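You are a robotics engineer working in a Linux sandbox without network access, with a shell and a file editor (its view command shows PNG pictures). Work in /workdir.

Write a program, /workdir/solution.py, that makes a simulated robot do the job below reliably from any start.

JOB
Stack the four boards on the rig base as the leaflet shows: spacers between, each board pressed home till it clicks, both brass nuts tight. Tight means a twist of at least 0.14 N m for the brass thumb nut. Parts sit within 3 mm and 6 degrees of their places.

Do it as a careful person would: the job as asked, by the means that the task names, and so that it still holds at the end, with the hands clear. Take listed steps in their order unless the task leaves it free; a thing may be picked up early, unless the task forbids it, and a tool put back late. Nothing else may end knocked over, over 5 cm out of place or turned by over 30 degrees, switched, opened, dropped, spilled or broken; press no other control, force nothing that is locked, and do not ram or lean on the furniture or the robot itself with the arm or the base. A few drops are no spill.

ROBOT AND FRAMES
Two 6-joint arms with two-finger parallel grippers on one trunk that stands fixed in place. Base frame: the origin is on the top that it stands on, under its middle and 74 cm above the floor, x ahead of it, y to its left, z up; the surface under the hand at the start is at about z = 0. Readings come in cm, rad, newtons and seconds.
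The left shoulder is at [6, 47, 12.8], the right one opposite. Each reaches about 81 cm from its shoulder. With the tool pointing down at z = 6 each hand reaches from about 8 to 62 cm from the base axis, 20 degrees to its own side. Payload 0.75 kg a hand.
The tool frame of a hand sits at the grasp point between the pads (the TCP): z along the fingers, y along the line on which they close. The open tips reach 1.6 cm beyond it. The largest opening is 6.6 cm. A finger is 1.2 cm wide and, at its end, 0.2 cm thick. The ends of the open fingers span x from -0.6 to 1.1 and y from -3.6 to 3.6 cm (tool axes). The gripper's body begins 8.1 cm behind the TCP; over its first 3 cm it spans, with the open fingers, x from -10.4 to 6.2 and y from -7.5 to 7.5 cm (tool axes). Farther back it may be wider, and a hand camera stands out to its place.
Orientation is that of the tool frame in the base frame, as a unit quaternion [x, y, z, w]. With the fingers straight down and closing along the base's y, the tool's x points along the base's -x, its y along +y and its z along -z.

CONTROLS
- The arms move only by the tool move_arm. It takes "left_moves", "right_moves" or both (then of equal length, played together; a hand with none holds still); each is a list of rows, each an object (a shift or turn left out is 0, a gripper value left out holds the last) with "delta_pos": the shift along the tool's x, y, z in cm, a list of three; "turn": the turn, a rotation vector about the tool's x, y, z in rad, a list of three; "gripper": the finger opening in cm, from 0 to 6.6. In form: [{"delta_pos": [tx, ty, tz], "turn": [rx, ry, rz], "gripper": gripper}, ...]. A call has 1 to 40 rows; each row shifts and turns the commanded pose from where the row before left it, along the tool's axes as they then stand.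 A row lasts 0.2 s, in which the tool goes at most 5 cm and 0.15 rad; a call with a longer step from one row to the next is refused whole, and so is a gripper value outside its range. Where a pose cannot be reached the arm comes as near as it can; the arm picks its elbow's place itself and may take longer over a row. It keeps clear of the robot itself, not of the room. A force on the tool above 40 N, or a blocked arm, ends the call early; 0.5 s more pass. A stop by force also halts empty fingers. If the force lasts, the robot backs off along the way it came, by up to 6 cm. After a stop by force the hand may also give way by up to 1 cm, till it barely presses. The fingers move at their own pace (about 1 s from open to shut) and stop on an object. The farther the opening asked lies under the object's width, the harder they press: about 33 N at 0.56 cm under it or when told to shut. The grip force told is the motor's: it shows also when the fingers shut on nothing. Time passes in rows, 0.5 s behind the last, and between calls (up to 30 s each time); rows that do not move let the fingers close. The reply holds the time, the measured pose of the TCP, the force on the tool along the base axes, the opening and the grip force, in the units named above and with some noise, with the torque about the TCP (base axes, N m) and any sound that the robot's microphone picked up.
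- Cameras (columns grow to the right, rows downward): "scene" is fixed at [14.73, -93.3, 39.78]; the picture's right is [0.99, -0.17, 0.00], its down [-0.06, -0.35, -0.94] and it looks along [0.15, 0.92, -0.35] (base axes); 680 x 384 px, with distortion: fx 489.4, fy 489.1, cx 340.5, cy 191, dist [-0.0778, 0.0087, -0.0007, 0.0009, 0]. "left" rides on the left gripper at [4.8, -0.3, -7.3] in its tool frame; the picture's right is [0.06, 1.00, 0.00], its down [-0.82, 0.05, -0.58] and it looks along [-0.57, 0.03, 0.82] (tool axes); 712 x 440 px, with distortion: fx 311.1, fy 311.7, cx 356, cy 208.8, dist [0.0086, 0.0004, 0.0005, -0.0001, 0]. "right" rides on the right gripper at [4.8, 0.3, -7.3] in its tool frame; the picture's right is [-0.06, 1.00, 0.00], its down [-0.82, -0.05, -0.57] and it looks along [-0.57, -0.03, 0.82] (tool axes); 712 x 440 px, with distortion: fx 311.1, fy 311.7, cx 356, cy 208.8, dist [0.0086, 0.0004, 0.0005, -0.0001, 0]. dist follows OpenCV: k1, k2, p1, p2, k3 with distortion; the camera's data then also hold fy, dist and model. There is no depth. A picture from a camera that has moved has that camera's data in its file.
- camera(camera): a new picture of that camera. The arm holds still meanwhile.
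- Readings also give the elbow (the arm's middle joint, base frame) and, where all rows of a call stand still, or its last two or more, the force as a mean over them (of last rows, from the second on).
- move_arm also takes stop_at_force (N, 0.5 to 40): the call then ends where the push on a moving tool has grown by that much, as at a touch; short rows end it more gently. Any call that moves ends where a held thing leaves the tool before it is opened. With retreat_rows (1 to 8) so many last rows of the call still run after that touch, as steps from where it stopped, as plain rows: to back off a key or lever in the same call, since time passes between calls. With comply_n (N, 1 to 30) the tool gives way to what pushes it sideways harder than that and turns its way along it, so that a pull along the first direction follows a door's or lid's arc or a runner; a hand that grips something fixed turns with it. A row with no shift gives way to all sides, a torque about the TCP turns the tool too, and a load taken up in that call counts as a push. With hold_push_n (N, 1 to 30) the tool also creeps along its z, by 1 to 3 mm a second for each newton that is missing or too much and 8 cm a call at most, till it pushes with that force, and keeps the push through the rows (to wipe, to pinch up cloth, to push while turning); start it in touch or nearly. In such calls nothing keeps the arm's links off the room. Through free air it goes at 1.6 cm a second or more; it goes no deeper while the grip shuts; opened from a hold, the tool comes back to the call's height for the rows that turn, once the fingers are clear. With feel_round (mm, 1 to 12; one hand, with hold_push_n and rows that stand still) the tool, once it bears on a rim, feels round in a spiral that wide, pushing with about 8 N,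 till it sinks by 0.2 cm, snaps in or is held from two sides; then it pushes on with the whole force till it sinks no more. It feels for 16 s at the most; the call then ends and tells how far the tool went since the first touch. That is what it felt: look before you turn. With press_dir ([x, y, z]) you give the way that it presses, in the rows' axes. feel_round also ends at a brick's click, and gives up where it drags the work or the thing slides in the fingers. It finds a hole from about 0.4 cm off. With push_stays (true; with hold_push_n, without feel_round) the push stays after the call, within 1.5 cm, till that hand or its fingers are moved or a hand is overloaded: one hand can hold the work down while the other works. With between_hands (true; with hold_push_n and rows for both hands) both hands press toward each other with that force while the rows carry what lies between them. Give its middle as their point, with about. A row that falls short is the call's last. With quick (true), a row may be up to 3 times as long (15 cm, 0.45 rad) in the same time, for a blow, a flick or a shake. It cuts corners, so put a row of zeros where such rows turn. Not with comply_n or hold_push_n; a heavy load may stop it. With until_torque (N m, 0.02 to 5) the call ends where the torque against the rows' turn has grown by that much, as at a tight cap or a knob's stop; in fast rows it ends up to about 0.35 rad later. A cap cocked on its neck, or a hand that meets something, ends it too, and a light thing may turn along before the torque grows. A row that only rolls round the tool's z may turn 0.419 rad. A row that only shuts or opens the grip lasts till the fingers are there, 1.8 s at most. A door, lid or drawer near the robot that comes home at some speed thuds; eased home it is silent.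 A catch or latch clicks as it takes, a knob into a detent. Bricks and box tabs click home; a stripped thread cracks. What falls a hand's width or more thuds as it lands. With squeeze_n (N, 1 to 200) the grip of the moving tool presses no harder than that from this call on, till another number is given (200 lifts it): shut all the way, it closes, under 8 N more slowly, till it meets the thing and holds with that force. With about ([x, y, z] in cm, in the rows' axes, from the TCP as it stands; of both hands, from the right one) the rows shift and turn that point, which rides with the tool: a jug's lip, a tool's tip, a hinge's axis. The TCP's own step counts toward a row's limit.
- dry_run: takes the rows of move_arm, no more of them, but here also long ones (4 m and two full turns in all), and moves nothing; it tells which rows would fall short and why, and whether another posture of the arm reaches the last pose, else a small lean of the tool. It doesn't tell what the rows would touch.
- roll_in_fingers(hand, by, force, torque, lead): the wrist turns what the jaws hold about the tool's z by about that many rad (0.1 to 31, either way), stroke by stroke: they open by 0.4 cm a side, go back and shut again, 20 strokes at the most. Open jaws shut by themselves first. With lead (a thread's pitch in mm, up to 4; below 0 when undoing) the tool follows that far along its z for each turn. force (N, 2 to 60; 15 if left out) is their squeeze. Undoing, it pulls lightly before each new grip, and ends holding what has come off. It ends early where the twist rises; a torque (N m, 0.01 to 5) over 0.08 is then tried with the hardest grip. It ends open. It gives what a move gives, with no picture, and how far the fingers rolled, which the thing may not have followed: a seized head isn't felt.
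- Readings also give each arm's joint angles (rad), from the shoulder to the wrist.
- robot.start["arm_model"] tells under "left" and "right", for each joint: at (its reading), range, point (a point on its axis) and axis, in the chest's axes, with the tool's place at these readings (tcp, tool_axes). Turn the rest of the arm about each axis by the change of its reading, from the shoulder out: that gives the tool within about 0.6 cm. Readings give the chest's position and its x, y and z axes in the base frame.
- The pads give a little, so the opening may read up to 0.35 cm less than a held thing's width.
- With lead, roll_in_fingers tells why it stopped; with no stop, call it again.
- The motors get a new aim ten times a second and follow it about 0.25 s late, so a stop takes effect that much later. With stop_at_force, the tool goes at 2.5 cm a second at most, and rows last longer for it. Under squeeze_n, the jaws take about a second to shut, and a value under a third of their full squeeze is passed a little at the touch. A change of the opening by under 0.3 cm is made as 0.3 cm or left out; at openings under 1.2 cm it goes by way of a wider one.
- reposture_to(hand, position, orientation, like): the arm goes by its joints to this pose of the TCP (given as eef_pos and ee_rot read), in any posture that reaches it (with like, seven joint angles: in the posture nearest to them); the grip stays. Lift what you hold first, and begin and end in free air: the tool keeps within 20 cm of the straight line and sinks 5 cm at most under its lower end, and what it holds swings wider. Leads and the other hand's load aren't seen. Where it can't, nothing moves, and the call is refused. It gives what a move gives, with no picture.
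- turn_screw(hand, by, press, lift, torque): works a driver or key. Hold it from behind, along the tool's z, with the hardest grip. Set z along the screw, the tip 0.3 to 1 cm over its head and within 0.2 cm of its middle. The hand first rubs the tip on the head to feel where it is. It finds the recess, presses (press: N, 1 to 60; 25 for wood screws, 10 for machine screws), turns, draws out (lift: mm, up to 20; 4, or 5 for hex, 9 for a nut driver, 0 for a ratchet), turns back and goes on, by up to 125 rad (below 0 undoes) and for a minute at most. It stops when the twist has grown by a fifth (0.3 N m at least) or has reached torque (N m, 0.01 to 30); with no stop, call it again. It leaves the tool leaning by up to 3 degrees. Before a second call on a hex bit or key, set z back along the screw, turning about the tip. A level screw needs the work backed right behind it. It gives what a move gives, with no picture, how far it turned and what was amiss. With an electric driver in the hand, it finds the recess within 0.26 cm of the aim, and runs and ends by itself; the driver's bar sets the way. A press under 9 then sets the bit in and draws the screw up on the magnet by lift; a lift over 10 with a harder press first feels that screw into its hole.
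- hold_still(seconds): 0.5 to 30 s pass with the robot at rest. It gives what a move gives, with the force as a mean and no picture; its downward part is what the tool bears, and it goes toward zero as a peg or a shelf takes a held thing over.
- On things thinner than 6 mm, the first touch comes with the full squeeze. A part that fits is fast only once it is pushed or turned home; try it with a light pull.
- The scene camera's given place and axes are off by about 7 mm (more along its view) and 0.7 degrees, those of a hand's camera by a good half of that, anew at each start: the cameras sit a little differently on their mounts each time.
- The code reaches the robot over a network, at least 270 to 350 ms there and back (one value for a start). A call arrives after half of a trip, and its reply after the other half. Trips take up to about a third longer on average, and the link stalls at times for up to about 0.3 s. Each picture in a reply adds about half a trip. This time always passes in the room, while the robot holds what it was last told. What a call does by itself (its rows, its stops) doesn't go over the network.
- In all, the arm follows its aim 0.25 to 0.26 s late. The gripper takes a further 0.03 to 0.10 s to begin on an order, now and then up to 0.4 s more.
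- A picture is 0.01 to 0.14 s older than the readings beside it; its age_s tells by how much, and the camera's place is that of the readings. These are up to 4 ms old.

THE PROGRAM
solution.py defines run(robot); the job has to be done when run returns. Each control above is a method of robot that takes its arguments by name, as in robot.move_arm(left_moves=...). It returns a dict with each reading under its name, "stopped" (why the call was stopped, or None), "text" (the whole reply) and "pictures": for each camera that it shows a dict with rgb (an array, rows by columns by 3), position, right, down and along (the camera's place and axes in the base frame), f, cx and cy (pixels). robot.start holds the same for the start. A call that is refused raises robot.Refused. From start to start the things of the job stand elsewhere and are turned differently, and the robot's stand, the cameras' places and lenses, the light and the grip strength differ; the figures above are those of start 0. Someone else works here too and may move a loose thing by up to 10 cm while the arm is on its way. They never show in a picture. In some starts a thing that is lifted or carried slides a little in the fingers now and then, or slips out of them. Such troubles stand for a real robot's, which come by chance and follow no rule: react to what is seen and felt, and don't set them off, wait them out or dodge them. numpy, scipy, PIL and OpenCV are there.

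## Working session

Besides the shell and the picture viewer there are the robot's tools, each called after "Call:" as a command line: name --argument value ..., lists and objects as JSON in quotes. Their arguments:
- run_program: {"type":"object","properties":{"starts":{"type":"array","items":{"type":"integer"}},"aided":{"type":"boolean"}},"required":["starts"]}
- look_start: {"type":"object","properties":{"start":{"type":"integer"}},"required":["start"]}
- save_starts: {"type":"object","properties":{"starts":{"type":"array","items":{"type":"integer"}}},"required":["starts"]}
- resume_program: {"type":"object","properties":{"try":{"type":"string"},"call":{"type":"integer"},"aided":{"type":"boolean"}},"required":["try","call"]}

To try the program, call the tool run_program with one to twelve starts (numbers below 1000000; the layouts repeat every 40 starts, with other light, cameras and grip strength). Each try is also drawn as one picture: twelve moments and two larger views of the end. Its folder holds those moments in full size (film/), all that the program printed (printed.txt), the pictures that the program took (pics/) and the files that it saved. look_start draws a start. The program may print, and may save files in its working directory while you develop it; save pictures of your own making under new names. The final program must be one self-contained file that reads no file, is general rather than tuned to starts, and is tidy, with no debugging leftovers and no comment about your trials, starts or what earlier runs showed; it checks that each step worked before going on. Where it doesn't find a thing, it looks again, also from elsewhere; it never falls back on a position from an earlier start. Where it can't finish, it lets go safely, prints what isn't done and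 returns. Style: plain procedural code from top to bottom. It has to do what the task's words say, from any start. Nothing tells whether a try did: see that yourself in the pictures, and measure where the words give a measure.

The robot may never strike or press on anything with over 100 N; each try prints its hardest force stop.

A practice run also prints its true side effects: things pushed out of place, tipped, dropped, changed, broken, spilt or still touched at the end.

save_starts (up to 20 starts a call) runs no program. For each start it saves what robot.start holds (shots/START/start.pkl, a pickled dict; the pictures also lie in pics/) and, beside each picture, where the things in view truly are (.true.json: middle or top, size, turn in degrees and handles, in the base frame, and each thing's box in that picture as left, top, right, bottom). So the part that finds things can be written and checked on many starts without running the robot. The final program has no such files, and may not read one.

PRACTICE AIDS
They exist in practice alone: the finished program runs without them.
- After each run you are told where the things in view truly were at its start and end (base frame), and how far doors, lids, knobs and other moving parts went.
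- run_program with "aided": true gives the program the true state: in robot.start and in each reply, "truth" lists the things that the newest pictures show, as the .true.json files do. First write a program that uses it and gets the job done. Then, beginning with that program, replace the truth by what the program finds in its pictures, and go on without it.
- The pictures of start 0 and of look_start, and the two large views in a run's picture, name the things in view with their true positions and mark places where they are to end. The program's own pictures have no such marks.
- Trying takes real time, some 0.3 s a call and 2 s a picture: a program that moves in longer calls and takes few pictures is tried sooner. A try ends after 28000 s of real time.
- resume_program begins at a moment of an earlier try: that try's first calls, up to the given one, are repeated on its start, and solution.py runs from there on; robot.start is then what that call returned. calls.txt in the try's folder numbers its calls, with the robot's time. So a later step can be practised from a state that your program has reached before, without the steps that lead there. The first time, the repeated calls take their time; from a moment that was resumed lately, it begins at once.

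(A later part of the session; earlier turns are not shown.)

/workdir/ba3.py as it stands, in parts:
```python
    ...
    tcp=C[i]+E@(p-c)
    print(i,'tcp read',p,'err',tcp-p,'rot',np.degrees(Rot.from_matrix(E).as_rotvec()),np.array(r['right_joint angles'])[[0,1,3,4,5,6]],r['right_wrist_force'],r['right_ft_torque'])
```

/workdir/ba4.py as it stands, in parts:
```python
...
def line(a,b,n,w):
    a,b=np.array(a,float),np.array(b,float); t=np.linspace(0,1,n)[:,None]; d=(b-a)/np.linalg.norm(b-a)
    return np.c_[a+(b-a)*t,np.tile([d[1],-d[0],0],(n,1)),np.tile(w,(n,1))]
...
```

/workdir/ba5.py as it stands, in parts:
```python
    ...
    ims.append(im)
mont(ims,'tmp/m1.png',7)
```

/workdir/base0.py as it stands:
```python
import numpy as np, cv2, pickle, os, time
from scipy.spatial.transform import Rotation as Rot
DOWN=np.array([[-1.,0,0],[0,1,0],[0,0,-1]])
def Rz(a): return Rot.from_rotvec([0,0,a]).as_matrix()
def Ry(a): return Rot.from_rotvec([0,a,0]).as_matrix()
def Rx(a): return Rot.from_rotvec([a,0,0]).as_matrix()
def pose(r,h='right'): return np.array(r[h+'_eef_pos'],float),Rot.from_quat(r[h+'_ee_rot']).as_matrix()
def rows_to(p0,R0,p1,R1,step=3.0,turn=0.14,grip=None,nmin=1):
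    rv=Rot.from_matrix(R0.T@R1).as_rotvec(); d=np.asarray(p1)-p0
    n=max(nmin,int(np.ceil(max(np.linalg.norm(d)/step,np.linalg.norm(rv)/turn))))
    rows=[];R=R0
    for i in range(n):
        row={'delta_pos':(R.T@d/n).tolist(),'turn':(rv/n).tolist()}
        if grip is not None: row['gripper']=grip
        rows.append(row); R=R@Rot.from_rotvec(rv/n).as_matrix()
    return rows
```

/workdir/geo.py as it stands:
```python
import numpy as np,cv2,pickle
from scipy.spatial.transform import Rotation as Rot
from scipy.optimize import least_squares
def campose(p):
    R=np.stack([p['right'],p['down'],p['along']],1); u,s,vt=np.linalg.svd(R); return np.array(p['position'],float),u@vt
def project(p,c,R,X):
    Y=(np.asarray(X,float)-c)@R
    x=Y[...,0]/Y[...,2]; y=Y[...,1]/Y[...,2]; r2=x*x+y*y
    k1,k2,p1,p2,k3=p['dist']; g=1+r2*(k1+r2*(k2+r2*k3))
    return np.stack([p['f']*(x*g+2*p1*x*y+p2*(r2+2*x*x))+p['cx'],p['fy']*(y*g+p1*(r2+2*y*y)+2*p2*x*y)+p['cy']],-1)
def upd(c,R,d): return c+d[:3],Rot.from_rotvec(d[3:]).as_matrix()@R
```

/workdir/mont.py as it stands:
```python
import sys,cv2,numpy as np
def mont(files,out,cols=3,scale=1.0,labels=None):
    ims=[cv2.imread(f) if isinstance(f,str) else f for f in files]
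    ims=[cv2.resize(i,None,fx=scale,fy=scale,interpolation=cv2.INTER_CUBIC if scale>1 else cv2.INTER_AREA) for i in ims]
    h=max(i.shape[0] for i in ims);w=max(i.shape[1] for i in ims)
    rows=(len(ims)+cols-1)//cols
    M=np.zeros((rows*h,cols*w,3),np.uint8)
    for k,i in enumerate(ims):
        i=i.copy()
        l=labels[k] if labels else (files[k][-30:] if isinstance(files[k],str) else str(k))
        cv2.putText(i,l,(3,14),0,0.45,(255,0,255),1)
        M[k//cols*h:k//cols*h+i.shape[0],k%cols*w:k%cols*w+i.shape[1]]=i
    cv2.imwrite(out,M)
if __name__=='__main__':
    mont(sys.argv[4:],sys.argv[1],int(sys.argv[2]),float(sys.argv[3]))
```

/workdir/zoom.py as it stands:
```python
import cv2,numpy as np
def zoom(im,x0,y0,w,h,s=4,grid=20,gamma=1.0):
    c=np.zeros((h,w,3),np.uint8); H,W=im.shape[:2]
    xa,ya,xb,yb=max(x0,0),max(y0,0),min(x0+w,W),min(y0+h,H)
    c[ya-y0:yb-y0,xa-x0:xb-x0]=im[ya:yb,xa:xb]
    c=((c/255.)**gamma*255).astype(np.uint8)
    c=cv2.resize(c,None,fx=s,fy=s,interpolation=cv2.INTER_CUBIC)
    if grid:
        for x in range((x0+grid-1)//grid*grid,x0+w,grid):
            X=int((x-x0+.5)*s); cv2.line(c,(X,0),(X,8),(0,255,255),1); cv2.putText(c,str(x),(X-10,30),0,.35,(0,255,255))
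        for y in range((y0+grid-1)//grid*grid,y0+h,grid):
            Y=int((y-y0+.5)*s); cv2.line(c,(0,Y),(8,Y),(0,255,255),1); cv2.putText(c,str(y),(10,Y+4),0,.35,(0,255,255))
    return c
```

Call:
run_program --starts '[0,1,5]' --aided true

```text
start 0: the program ran to its end; ended at 266 s after 174 calls; force stops 0; side effects: none; picture: runs/006_start0/film.png
truly, at the start (base frame, cm): nylon spacer middle [17.9, -22.2, 0.8], turned -118.0 degrees; nylon spacer middle [25.3, -23.9, 0.8], turned -116.0 degrees; nylon spacer middle [25.8, -13.7, 0.8], turned -59.0 degrees; nylon spacer middle [16.2, -27.7, 0.8], turned -119.0 degrees; nylon spacer middle [19.0, -18.4, 0.8], turned -109.0 degrees; nylon spacer middle [28.0, -29.1, 0.8], turned -72.0 degrees; nylon spacer middle [21.8, -1.8, 0.8], turned 18.0 degrees; nylon spacer middle [18.7, -34.9, 0.8], turned 158.0 degrees; green rig board middle [42.8, -36.8, 1.1], turned -76.0 degrees; red rig board middle [33.4, -4.6, 1.1], turned -94.0 degrees; blue rig board middle [34.1, -38.7, 1.1], turned -86.0 degrees; white rig board middle [41.9, -7.4, 1.1], turned -92.0 degrees; brass thumb nut middle [27.8, -19.2, 0.9], turned -92.0 degrees; brass thumb nut middle [19.9, -27.4, 0.9], turned -171.0 degrees; thumb nut middle [28.0, 36.2, 11.4], turned -90.0 degrees; cage lid middle [28.0, 29.0, 11.5], turned -90.0 degrees
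truly, at the end (base frame, cm): nylon spacer middle [17.9, -22.2, 0.8], turned -118.0 degrees; nylon spacer middle [25.3, -23.9, 0.8], turned -116.0 degrees; nylon spacer middle [25.8, -13.7, 0.8], turned -59.0 degrees; nylon spacer middle [16.2, -27.7, 0.8], turned -119.0 degrees; nylon spacer middle [19.0, -18.4, 0.8], turned -109.0 degrees; nylon spacer middle [28.0, -29.1, 0.8], turned -72.0 degrees; nylon spacer middle [21.8, -1.8, 0.8], turned 18.0 degrees; nylon spacer middle [18.7, -34.9, 0.8], turned 158.0 degrees; green rig board middle [42.8, -36.8, 1.1], turned -76.0 degrees; red rig board middle [33.4, -4.6, 1.1], turned -94.0 degrees; blue rig board middle [34.1, -38.7, 1.1], turned -86.0 degrees; white rig board middle [41.9, -7.4, 1.1], turned -92.0 degrees; brass thumb nut middle [27.8, -19.2, 0.9], turned -92.0 degrees; brass thumb nut middle [19.9, -27.4, 0.9], turned -171.0 degrees; thumb nut middle [28.0, 36.2, 11.4], turned -90.0 degrees; cage lid middle [28.0, 29.0, 11.5], turned -90.0 degrees

start 1: the program ran to its end; ended at 259 s after 174 calls; force stops 0; side effects: none; picture: runs/006_start1/film.png
truly, at the start (base frame, cm): nylon spacer middle [23.7, -26.5, 0.8], turned -57.0 degrees; nylon spacer middle [26.8, -22.6, 0.8], turned -101.0 degrees; nylon spacer middle [15.4, -19.8, 0.8], turned -123.0 degrees; nylon spacer middle [18.7, -34.0, 0.8], turned -76.0 degrees; nylon spacer middle [27.3, -6.3, 0.8], turned -83.0 degrees; nylon spacer middle [24.7, -38.8, 0.8], turned 152.0 degrees; nylon spacer middle [24.2, -1.7, 0.8], turned 99.0 degrees; nylon spacer middle [20.4, -37.7, 0.8], turned -97.0 degrees; green rig board middle [43.1, -37.1, 1.1], turned 48.0 degrees; red rig board middle [34.6, -5.3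, 1.1], turned -70.0 degrees; blue rig board middle [32.6, -38.4, 1.1], turned -88.0 degrees; white rig board middle [44.2, -2.5, 1.1], turned -99.0 degrees; brass thumb nut middle [26.3, -17.9, 0.9], turned -106.0 degrees; brass thumb nut middle [20.8, -19.6, 0.9], turned -84.0 degrees; red tray middle [28.3, 11.4, 1.3], turned -90.0 degrees; thumb nut middle [28.0, 21.8, 11.4], turned -90.0 degrees
truly, at the end (base frame, cm): nylon spacer middle [23.7, -26.5, 0.8], turned -57.0 degrees; nylon spacer middle [26.8, -22.6, 0.8], turned -101.0 degrees; nylon spacer middle [15.4, -19.8, 0.8], turned -123.0 degrees; nylon spacer middle [18.7, -34.0, 0.8], turned -76.0 degrees; nylon spacer middle [27.3, -6.3, 0.8], turned -83.0 degrees; nylon spacer middle [24.7, -38.8, 0.8], turned 152.0 degrees; nylon spacer middle [24.2, -1.7, 0.8], turned 99.0 degrees; nylon spacer middle [20.4, -37.7, 0.8], turned -97.0 degrees; green rig board middle [43.1, -37.1, 1.1], turned 48.0 degrees; red rig board middle [34.6, -5.3, 1.1], turned -70.0 degrees; blue rig board middle [32.6, -38.4, 1.1], turned -88.0 degrees; white rig board middle [44.2, -2.5, 1.1], turned -99.0 degrees; brass thumb nut middle [26.3, -17.9, 0.9], turned -106.0 degrees; brass thumb nut middle [20.8, -19.6, 0.9], turned -84.0 degrees; cage lid middle [28.0, 29.0, 11.5], turned -90.0 degrees; rig base middle [35.5, -22.0, 4.8], turned -90.0 degrees

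start 5: the program ran to its end; ended at 273 s after 174 calls; force stops 0; side effects: none; picture: runs/006_start5/film.png
truly, at the start (base frame, cm): nylon spacer middle [29.7, -7.2, 0.8], turned 53.0 degrees; nylon spacer middle [26.9, -26.0, 0.8], turned -77.0 degrees; nylon spacer middle [26.4, -14.4, 0.8], turned -75.0 degrees; nylon spacer middle [25.2, -29.7, 0.8], turned -113.0 degrees; nylon spacer middle [21.8, -34.6, 0.8], turned -113.0 degrees; nylon spacer middle [23.6, -3.8, 0.8], turned -109.0 degrees; nylon spacer middle [18.1, -41.4, 0.8], turned -92.0 degrees; green rig board middle [43.1, -36.0, 1.1], turned -103.0 degrees; red rig board middle [35.7, -4.2, 1.1], turned -95.0 degrees; blue rig board middle [33.5, -38.3, 1.1], turned -73.0 degrees; white rig board middle [43.6, -1.6, 1.1], turned -91.0 degrees; brass thumb nut middle [26.7, -18.7, 0.9], turned -97.0 degrees; brass thumb nut middle [21.1, -22.4, 0.9], turned -41.0 degrees; cage lid middle [28.0, 29.0, 11.5], turned -90.0 degrees; card cage middle [28.0, 29.0, 5.8], turned -90.0 degrees; thumb nut middle [28.0, 21.8, 11.4], turned -90.0 degrees
truly, at the end (base frame, cm): nylon spacer middle [29.7, -7.2, 0.8], turned 53.0 degrees; nylon spacer middle [26.9, -26.0, 0.8], turned -77.0 degrees; nylon spacer middle [26.4, -14.4, 0.8], turned -75.0 degrees; nylon spacer middle [25.2, -29.7, 0.8], turned -113.0 degrees; nylon spacer middle [14.3, -11.2, 0.8], turned -60.0 degrees; nylon spacer middle [21.8, -34.6, 0.8], turned -113.0 degrees; nylon spacer middle [23.6, -3.8, 0.8], turned -109.0 degrees; nylon spacer middle [18.1, -41.4, 0.8], turned -92.0 degrees; green rig board middle [43.1, -36.0, 1.1], turned -103.0 degrees; red rig board middle [35.7, -4.2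, 1.1], turned -95.0 degrees; blue rig board middle [33.5, -38.3, 1.1], turned -73.0 degrees; white rig board middle [43.6, -1.6, 1.1], turned -91.0 degrees; brass thumb nut middle [26.7, -18.7, 0.9], turned -97.0 degrees; brass thumb nut middle [21.1, -22.4, 0.9], turned -41.0 degrees; thumb nut middle [28.0, 36.2, 11.4], turned -90.0 degrees; cage lid middle [28.0, 29.0, 11.5], turned -90.0 degrees
```

```bash
cd /workdir; cat > kin.py <<'EOF'
import numpy as np
from scipy.spatial.transform import Rotation as Rot
J6=[0,1,3,4,5,6]
def chain(am,q):
    """axes, points (base frame) and tool pose at 7 joint readings"""
    G=np.eye(3);t=np.zeros(3);A=[];Pn=[]
    for j in J6:
        a=np.array(am['axis'][j]);a/=np.linalg.norm(a);p=np.array(am['point'][j])
        A.append(G@a);Pn.append(G@p+t+[0,0,12.8])
        S=Rot.from_rotvec(a*(q[j]-am['at'][j])).as_matrix()
        t=G@(p-S@p)+t;G=G@S
    return np.array(A),np.array(Pn),G@np.array(am['tcp'])+t+[0,0,12.8],G@np.array(am['tool_axes']).T
def jac(am,q):
    A,Pn,p,R=chain(am,q); return np.vstack([np.cross(A,p-Pn).T,A.T])
EOF
cat > an1.py <<'EOF'
import pickle,numpy as np,matplotlib; matplotlib.use('Agg')
import matplotlib.pyplot as plt
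from kin import *
from base0 import pose
fig,ax=plt.subplots(3,6,figsize=(20,10))
for k,s in enumerate((0,1,5)):
    log,am=pickle.load(open(f'runs/006_start{s}/ctl.pkl','rb')); am=am['right']
    U=[];T=[];E=[]
    for tag,cp,cR,r in log:
        p,R=pose(r);q=r['right_joint angles'];J=jac(am,q)
        _,_,pm,Rm=chain(am,q);E.append(pm-p)
        if tag!='r': continue
        U.append(np.linalg.solve(J,np.r_[cp-p,Rot.from_matrix(cR@R.T).as_rotvec()]))
        T.append(J.T@np.r_[np.array(r['right_wrist_force'])/100,r['right_ft_torque']])
    U=np.array(U);T=np.array(T);print(np.abs(E).max(0))
    for j in range(6):
        ax[k,j].scatter(U[:,j]*1000,T[:,j],c=np.arange(len(U))//30,s=12); ax[k,j].grid()
plt.tight_layout();plt.savefig('tmp/m1.png',dpi=90)
EOF
python3 an1.py
```

```text
Traceback (most recent call last):
  File "/workdir/an1.py", line 1, in <module>
    import pickle,numpy as np,matplotlib; matplotlib.use('Agg')
    ^^^^^^^^^^^^^^^^^^^^^^^^^^^^^^^^^^^^
ModuleNotFoundError: No module named 'matplotlib'
```

```bash
cd /workdir; cat > plot.py <<'EOF'
import cv2,numpy as np
COL=[(200,0,0),(0,140,0),(0,0,220),(0,150,200),(160,0,160),(120,120,0),(0,0,0)]
def scat(x,y,c=None,w=330,h=260,title='',line=False):
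    x=np.asarray(x,float);y=np.asarray(y,float); im=np.full((h,w,3),255,np.uint8)
    x0,x1,y0,y1=x.min(),x.max()+1e-9,y.min(),y.max()+1e-9
    X=lambda v:int(40+(v-x0)/(x1-x0)*(w-50));Y=lambda v:int(h-22-(v-y0)/(y1-y0)*(h-42))
    if x0<0<x1: cv2.line(im,(X(0),0),(X(0),h),(200,200,200))
    if y0<0<y1: cv2.line(im,(0,Y(0)),(w,Y(0)),(200,200,200))
    for i in range(len(x)):
        col=COL[0 if c is None else int(c[i])%7]
        cv2.circle(im,(X(x[i]),Y(y[i])),2,col,-1)
        if line and i: cv2.line(im,(X(x[i-1]),Y(y[i-1])),(X(x[i]),Y(y[i])),col)
    for t,p in (('%.3g'%x0,(35,h-5)),('%.3g'%x1,(w-45,h-5)),('%.3g'%y0,(0,h-22)),('%.3g'%y1,(0,28)),(title,(60,12))): cv2.putText(im,t,p,0,.4,(0,0,0))
    cv2.rectangle(im,(0,0),(w-1,h-1),(150,150,150))
    return im
def grid(ims,cols,out='tmp/m1.png'):
    while len(ims)%cols: ims.append(ims[0]*0)
    cv2.imwrite(out,np.vstack([np.hstack(ims[i:i+cols]) for i in range(0,len(ims),cols)]))
EOF
cat > an1.py <<'EOF'
import pickle,numpy as np
from plot import *
from kin import *
from base0 import pose
ims=[]
for k,s in enumerate((0,1,5)):
    log,am=pickle.load(open(f'runs/006_start{s}/ctl.pkl','rb')); am=am['right']
    U=[];T=[];E=[]
    for tag,cp,cR,r in log:
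        p,R=pose(r);q=r['right_joint angles'];J=jac(am,q)
        _,_,pm,Rm=chain(am,q);E.append(pm-p)
        if tag!='r': continue
        U.append(np.linalg.solve(J,np.r_[cp-p,Rot.from_matrix(cR@R.T).as_rotvec()]))
        T.append(J.T@np.r_[np.array(r['right_wrist_force'])/100,r['right_ft_torque']])
    U=np.array(U);T=np.array(T);print(np.abs(E).max(0))
    for j in range(6): ims.append(scat(U[:,j]*1000,T[:,j],np.arange(len(U))//30,title=f's{s} j{j}',w=300,h=240))
grid(ims,6)
EOF
python3 an1.py
```

```text
[0.0661801  0.07746865 0.08868934]
[0.06907416 0.07842041 0.07486677]
[0.06735293 0.06629502 0.08656675]
```

View /workdir/tmp/m1.png

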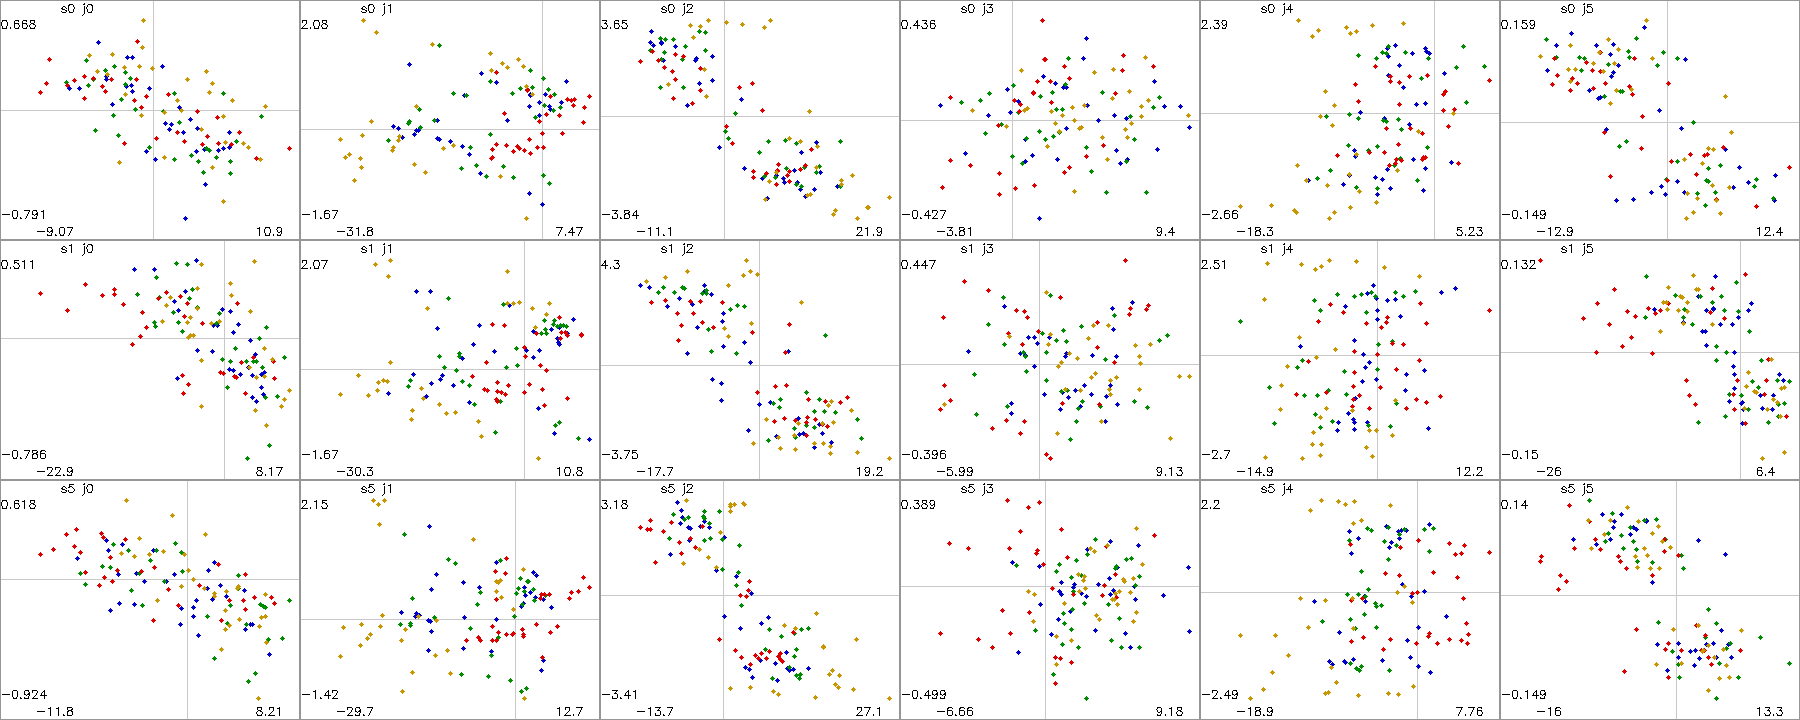

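```bash
cd /workdir; cat > an2.py <<'EOF'
import pickle,numpy as np
from plot import *
from kin import *
from base0 import pose
ims=[];ims2=[]
for k,s in enumerate((0,1)):
    log,am=pickle.load(open(f'runs/006_start{s}/ctl.pkl','rb')); am=am['right']
    U=[];D=[];prev=None
    for tag,cp,cR,r in log:
        p,R=pose(r);q=r['right_joint angles'];J=jac(am,q)
        if tag=='r':
            U.append(np.linalg.solve(J,np.r_[cp-p,Rot.from_matrix(cR@R.T).as_rotvec()]))
            D.append(np.linalg.solve(J,np.r_[p-prev[0],Rot.from_matrix(R@prev[1].T).as_rotvec()]))
        prev=p,R
    U=np.array(U);D=np.array(D)
    for j in range(6): ims.append(scat(np.clip(D[:,j]*1000,-30,30),U[:,j]*1000,np.arange(len(U))//30,title=f's{s} j{j} lag vs move',w=300,h=240))
    for j in range(6): ims.append(scat(np.arange(len(U)),U[:,j]*1000,(D[:,j]>.002)*1+(D[:,j]<-.002)*2,title=f's{s} j{j} lag vs t',w=300,h=240))
grid(ims,6)
EOF
python3 an2.py
```

```text
(no output)
```

View /workdir/tmp/m1.png

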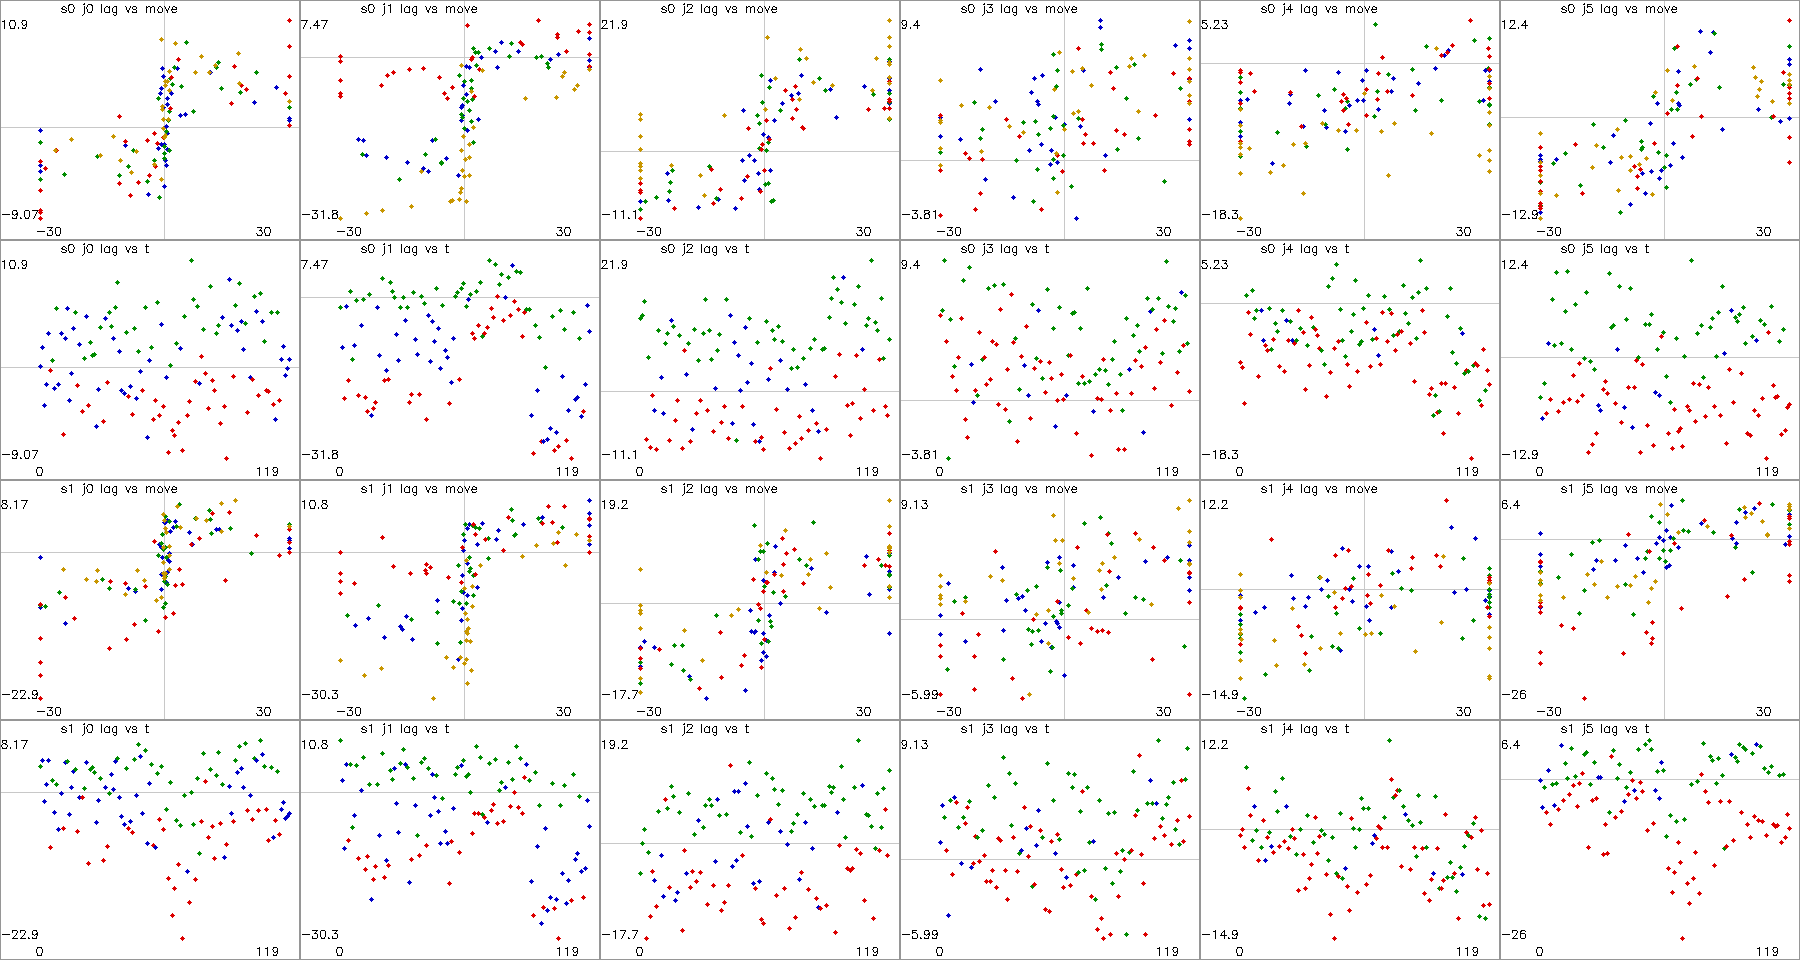

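```bash
cd /workdir; cp base0.py lib0.py; cat kin.py >> lib0.py; cat > ex4.py <<'EOF'
def run(robot):
    r=robot.start; am=r['arm_model']['right']
    cp,cR=pose(r); log=[]
    def send(path,tag,**k):
        nonlocal r,cp,cR
        rows=[]
        for p,R in path: rows+=rows_to(cp,cR,np.array(p,float),R); cp,cR=np.array(p,float),R
        r=robot.move_arm(right_moves=rows,**k)
        log.append((tag,cp,cR,{a:b for a,b in r.items() if a not in('truth','pictures','text')}))
    P=np.array([35,-22,15.]); send([(P,DOWN)],'go')
    J=jac(am,r['right_joint angles'])
    def off(dq):
        t=J@(np.array(dq)/1000); return P+t[:3],Rot.from_rotvec(t[3:]).as_matrix()@DOWN
    one=np.array([1,1,-1,1,1,1.])
    for i in range(8):
        send([off(-30*one)],'-'); send([off(0*one)],'rep')
    send([off(-30*one)],'-')
    for i in range(40): send([off((-20+i*.7)*one)],'ramp')
    for i in range(6): send([off(7.3*one)],'zero')
    rng=np.random.default_rng(0)
    W=np.array([8,16,-14,6,6,8.])
    for n,hold in((8,1),(16,1),(8,2)):
        for i in range(8):
            send([off(rng.normal(size=6)*25)],'-')
            send([off(W*(-1)**k*(1-k/n)*1.3) for k in range(n+1) for _ in range(hold)],'dith%d_%d'%(n,hold))
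    pickle.dump((log,am),open('ctl.pkl','wb'))
EOF
cat lib0.py ex4.py > solution.py
```

```text
(no output)
```

Call:
run_program --starts '[3]'

```text
start 3: the program ran to its end; ended at 183 s after 112 calls; force stops 0; side effects: none; picture: runs/007_start3/film.png
truly, at the start (base frame, cm): nylon spacer middle [24.1, -33.2, 0.8], turned -101.0 degrees; nylon spacer middle [31.2, -32.7, 0.8], turned -124.0 degrees; green rig board middle [37.4, -40.4, 1.1], turned -80.0 degrees; red rig board middle [28.9, -5.1, 1.1], turned -86.0 degrees; blue rig board middle [27.1, -40.8, 1.1], turned -90.0 degrees; white rig board middle [38.8, -6.7, 1.1], turned -91.0 degrees; brass thumb nut middle [21.8, -17.7, 0.9], turned -65.0 degrees; brass thumb nut middle [21.8, -24.0, 0.9], turned -88.0 degrees; thumb nut middle [23.0, 36.2, 11.4], turned -90.0 degrees; cage lid middle [23.0, 29.0, 11.5], turned -90.0 degrees; card stand middle [22.0, 44.0, 2.2], turned -90.0 degrees; leaflet middle [59.0, 29.0, 13.3], turned -90.0 degrees; rig base middle [30.5, -22.0, 4.8], turned -90.0 degrees; card cage middle [23.0, 29.0, 5.8], turned -90.0 degrees; thumb nut middle [23.0, 21.8, 11.4], turned -90.0 degrees; black cartridge middle [22.0, -67.6, 0.9], turned -84.0 degrees
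truly, at the end (base frame, cm): nylon spacer middle [31.2, -32.7, 0.8], turned -124.0 degrees; green rig board middle [37.4, -40.4, 1.1], turned -80.0 degrees; red rig board middle [28.9, -5.1, 1.1], turned -86.0 degrees; blue rig board middle [27.1, -40.8, 1.1], turned -90.0 degrees; white rig board middle [38.8, -6.7, 1.1], turned -91.0 degrees; brass thumb nut middle [21.8, -17.7, 0.9], turned -65.0 degrees; brass thumb nut middle [21.8, -24.0, 0.9], turned -88.0 degrees; rig base middle [30.5, -22.0, 4.8], turned -90.0 degrees; leaflet middle [57.9, -18.0, 13.3], turned -94.0 degrees; thumb nut middle [23.0, 36.2, 11.4], turned -90.0 degrees; cage lid middle [23.0, 29.0, 11.5], turned -90.0 degrees; card stand middle [22.0, 44.0, 2.2], turned -90.0 degrees; leaflet middle [59.0, 29.0, 13.3], turned -90.0 degrees; card cage middle [23.0, 29.0, 5.8], turned -90.0 degrees; thumb nut middle [23.0, 21.8, 11.4], turned -90.0 degrees; red tray middle [23.3, 11.4, 1.3], turned -90.0 degrees
```

```bash
cd /workdir; cat > an3.py <<'EOF'
import pickle,numpy as np,glob
from kin import *
from base0 import pose
np.set_printoptions(suppress=True,linewidth=200,precision=2)
log,am=pickle.load(open(sorted(glob.glob('runs/*/ctl.pkl'))[-1],'rb'))
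G={}
for tag,cp,cR,r in log:
    p,R=pose(r);q=r['right_joint angles'];J=jac(am,q)
    G.setdefault(tag,[]).append(np.r_[np.linalg.solve(J,np.r_[cp-p,Rot.from_matrix(cR@R.T).as_rotvec()])*1000,p-cp])
for t in G:
    a=np.array(G[t])
    if t in('rep','zero'): print(t);print(a)
    elif t=='ramp': print(t);print(a[::2])
    elif t[0]=='d': print(t,a.mean(0),a.std(0))
EOF
python3 an3.py
```

```text
rep
[[  2.16  -4.37  -8.15   8.28   0.37   0.1    0.    -0.32  -0.4 ]
 [  2.4    2.29 -16.25  15.23   6.56  -1.46   0.01  -0.5   -0.38]
 [  8.01   4.64 -10.95   6.57  -1.64   6.44   0.02  -0.55  -0.14]
 [  4.4   -2.07  -2.59  12.52  -5.72   1.48   0.13  -0.43  -0.15]
 [  1.07   3.79 -11.67  12.5   -2.55   0.08  -0.1   -0.46  -0.19]
 [  2.52   3.69  -9.46   6.95  -7.88   2.91  -0.17  -0.45  -0.13]
 [  2.81   7.78 -16.47  10.99  -0.38   4.15  -0.15  -0.55  -0.18]
 [  8.84   6.76 -18.61   7.11  -1.71   7.12  -0.12  -0.72  -0.28]]
ramp
[[  5.92  -5.86  -1.67   6.28  -4.52   7.39   0.12  -0.35  -0.27]
 [  6.97  -4.82  -2.25   7.61  -3.54   8.45   0.17  -0.4   -0.25]
 [  4.96  -4.39  -2.42   8.94  -2.45   6.46   0.15  -0.35  -0.23]
 [  6.53  -1.18  -5.79   6.1   -2.68   7.09   0.07  -0.42  -0.21]
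 [  7.53  -0.59  -5.8    7.44  -1.81   8.11   0.12  -0.46  -0.19]
 [  6.7    0.69  -6.7    8.77  -0.8    7.3    0.12  -0.46  -0.17]
 [  6.27   2.36  -8.1    8.54   1.59   7.25   0.11  -0.43  -0.14]
 [  5.42   0.87  -6.43   9.09  -4.44   2.7    0.04  -0.46  -0.15]
 [  7.45   2.62  -9.3    6.26  -3.66   5.74   0.    -0.52  -0.17]
 [  8.64   3.5   -9.34   7.63  -3.08   6.95   0.06  -0.57  -0.14]
 [ 10.53   3.71  -9.15   7.38  -0.75   9.26   0.14  -0.59  -0.12]
 [  9.86   4.57 -10.21   8.72   0.8    6.6    0.14  -0.59  -0.12]
 [ 10.59   1.15  -8.83   5.39  -7.53   8.53   0.02  -0.64  -0.21]
 [ 10.26  -1.69  -8.15   6.94  -6.81   6.17   0.07  -0.63  -0.3 ]
 [ 10.39   0.   -10.25   6.72  -3.71   6.69   0.07  -0.63  -0.29]
 [  8.77   0.99 -10.4    9.4   -1.64   6.77   0.09  -0.6   -0.26]
 [ 10.39   2.98 -10.81   6.31  -0.78   7.48   0.09  -0.6   -0.2 ]
 [ 11.21   4.2  -11.98   7.69   0.57   8.32   0.13  -0.65  -0.19]
 [ 13.14   5.34 -13.03   7.49   3.16  10.64   0.19  -0.69  -0.17]
 [ 11.23   4.11 -13.07   9.08   2.99   8.69   0.16  -0.66  -0.22]]
zero
[[ 11.43  -1.22 -13.29   5.02  -2.53  10.06   0.03  -0.67  -0.42]
 [ 11.19  -1.76 -12.2    4.99  -3.08   9.84   0.04  -0.65  -0.41]
 [ 11.17  -2.04 -11.14   4.99  -3.86   9.81   0.05  -0.64  -0.39]
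 [ 11.5   -2.44 -10.26   5.    -4.33  10.14   0.07  -0.64  -0.38]
 [ 11.47  -2.8   -9.44   4.99  -4.81  10.12   0.08  -0.63  -0.37]
 [ 11.27  -2.92  -8.93   4.99  -5.19   9.92   0.08  -0.62  -0.36]]
dith8_1 [  4.14 -14.13  -1.9    6.86  -2.41   3.19   0.13  -0.27  -0.59] [1.8  1.68 2.77 1.49 4.97 2.1  0.09 0.09 0.08]
dith16_1 [  5.63 -12.05  -3.17   7.05  -4.96   3.41   0.1   -0.38  -0.55] [1.72 2.85 2.71 1.97 2.18 1.72 0.08 0.05 0.06]
dith8_2 [  4.84 -13.07  -0.13   6.75  -5.78   4.21   0.13  -0.3   -0.5 ] [2.27 2.27 3.4  1.14 1.42 2.13 0.08 0.1  0.06]
```

```bash
cd /workdir
python3 - <<'EOF'
import pickle,cv2,os,numpy as np,json
from geo import *
from mont import mont
from zoom import zoom
ims=[];lab=[]
for s in range(40):
    if not os.path.exists(f'shots/{s}/start.pkl'): continue
    d=pickle.load(open(f'shots/{s}/start.pkl','rb'));p=d['pictures']['scene'];c,R=campose(p)
    T=[t for cc in('scene','left','right') for t in json.load(open(f'shots/{s}/pics/000_{cc}.true.json'))['things'] if 'rig board' in t['name']]
    m=np.mean(list({t['name']:t['centre'] for t in T}.values()),0)
    x0=(30.5 if m[0]<35 else 35.5)+15
    v,u=np.mgrid[0:1:150j,0:1:250j]
    X=np.stack([x0-2+(1-v)*17,m[1]+28-u*52,(1-v)*29-1],-1)
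    q=project(p,c,R,X).astype(np.float32)
    ims.append(cv2.remap(p['rgb'][:,:,::-1].copy(),q[...,0],q[...,1],cv2.INTER_CUBIC));lab.append(str(s))
mont(ims,'tmp/m1.png',8,1,lab)
L=pickle.load(open('runs/005_start0/log.pkl','rb'))
I=[c['pictures']['right']['rgb'][:,:,::-1] for t,r,c in L]
mont([zoom(I[13],150,100,440,200,2,50,.45),zoom(I[23],150,100,440,200,2,50,.45)],'tmp/m2.png',2)
EOF
```

```text
(no output)
```

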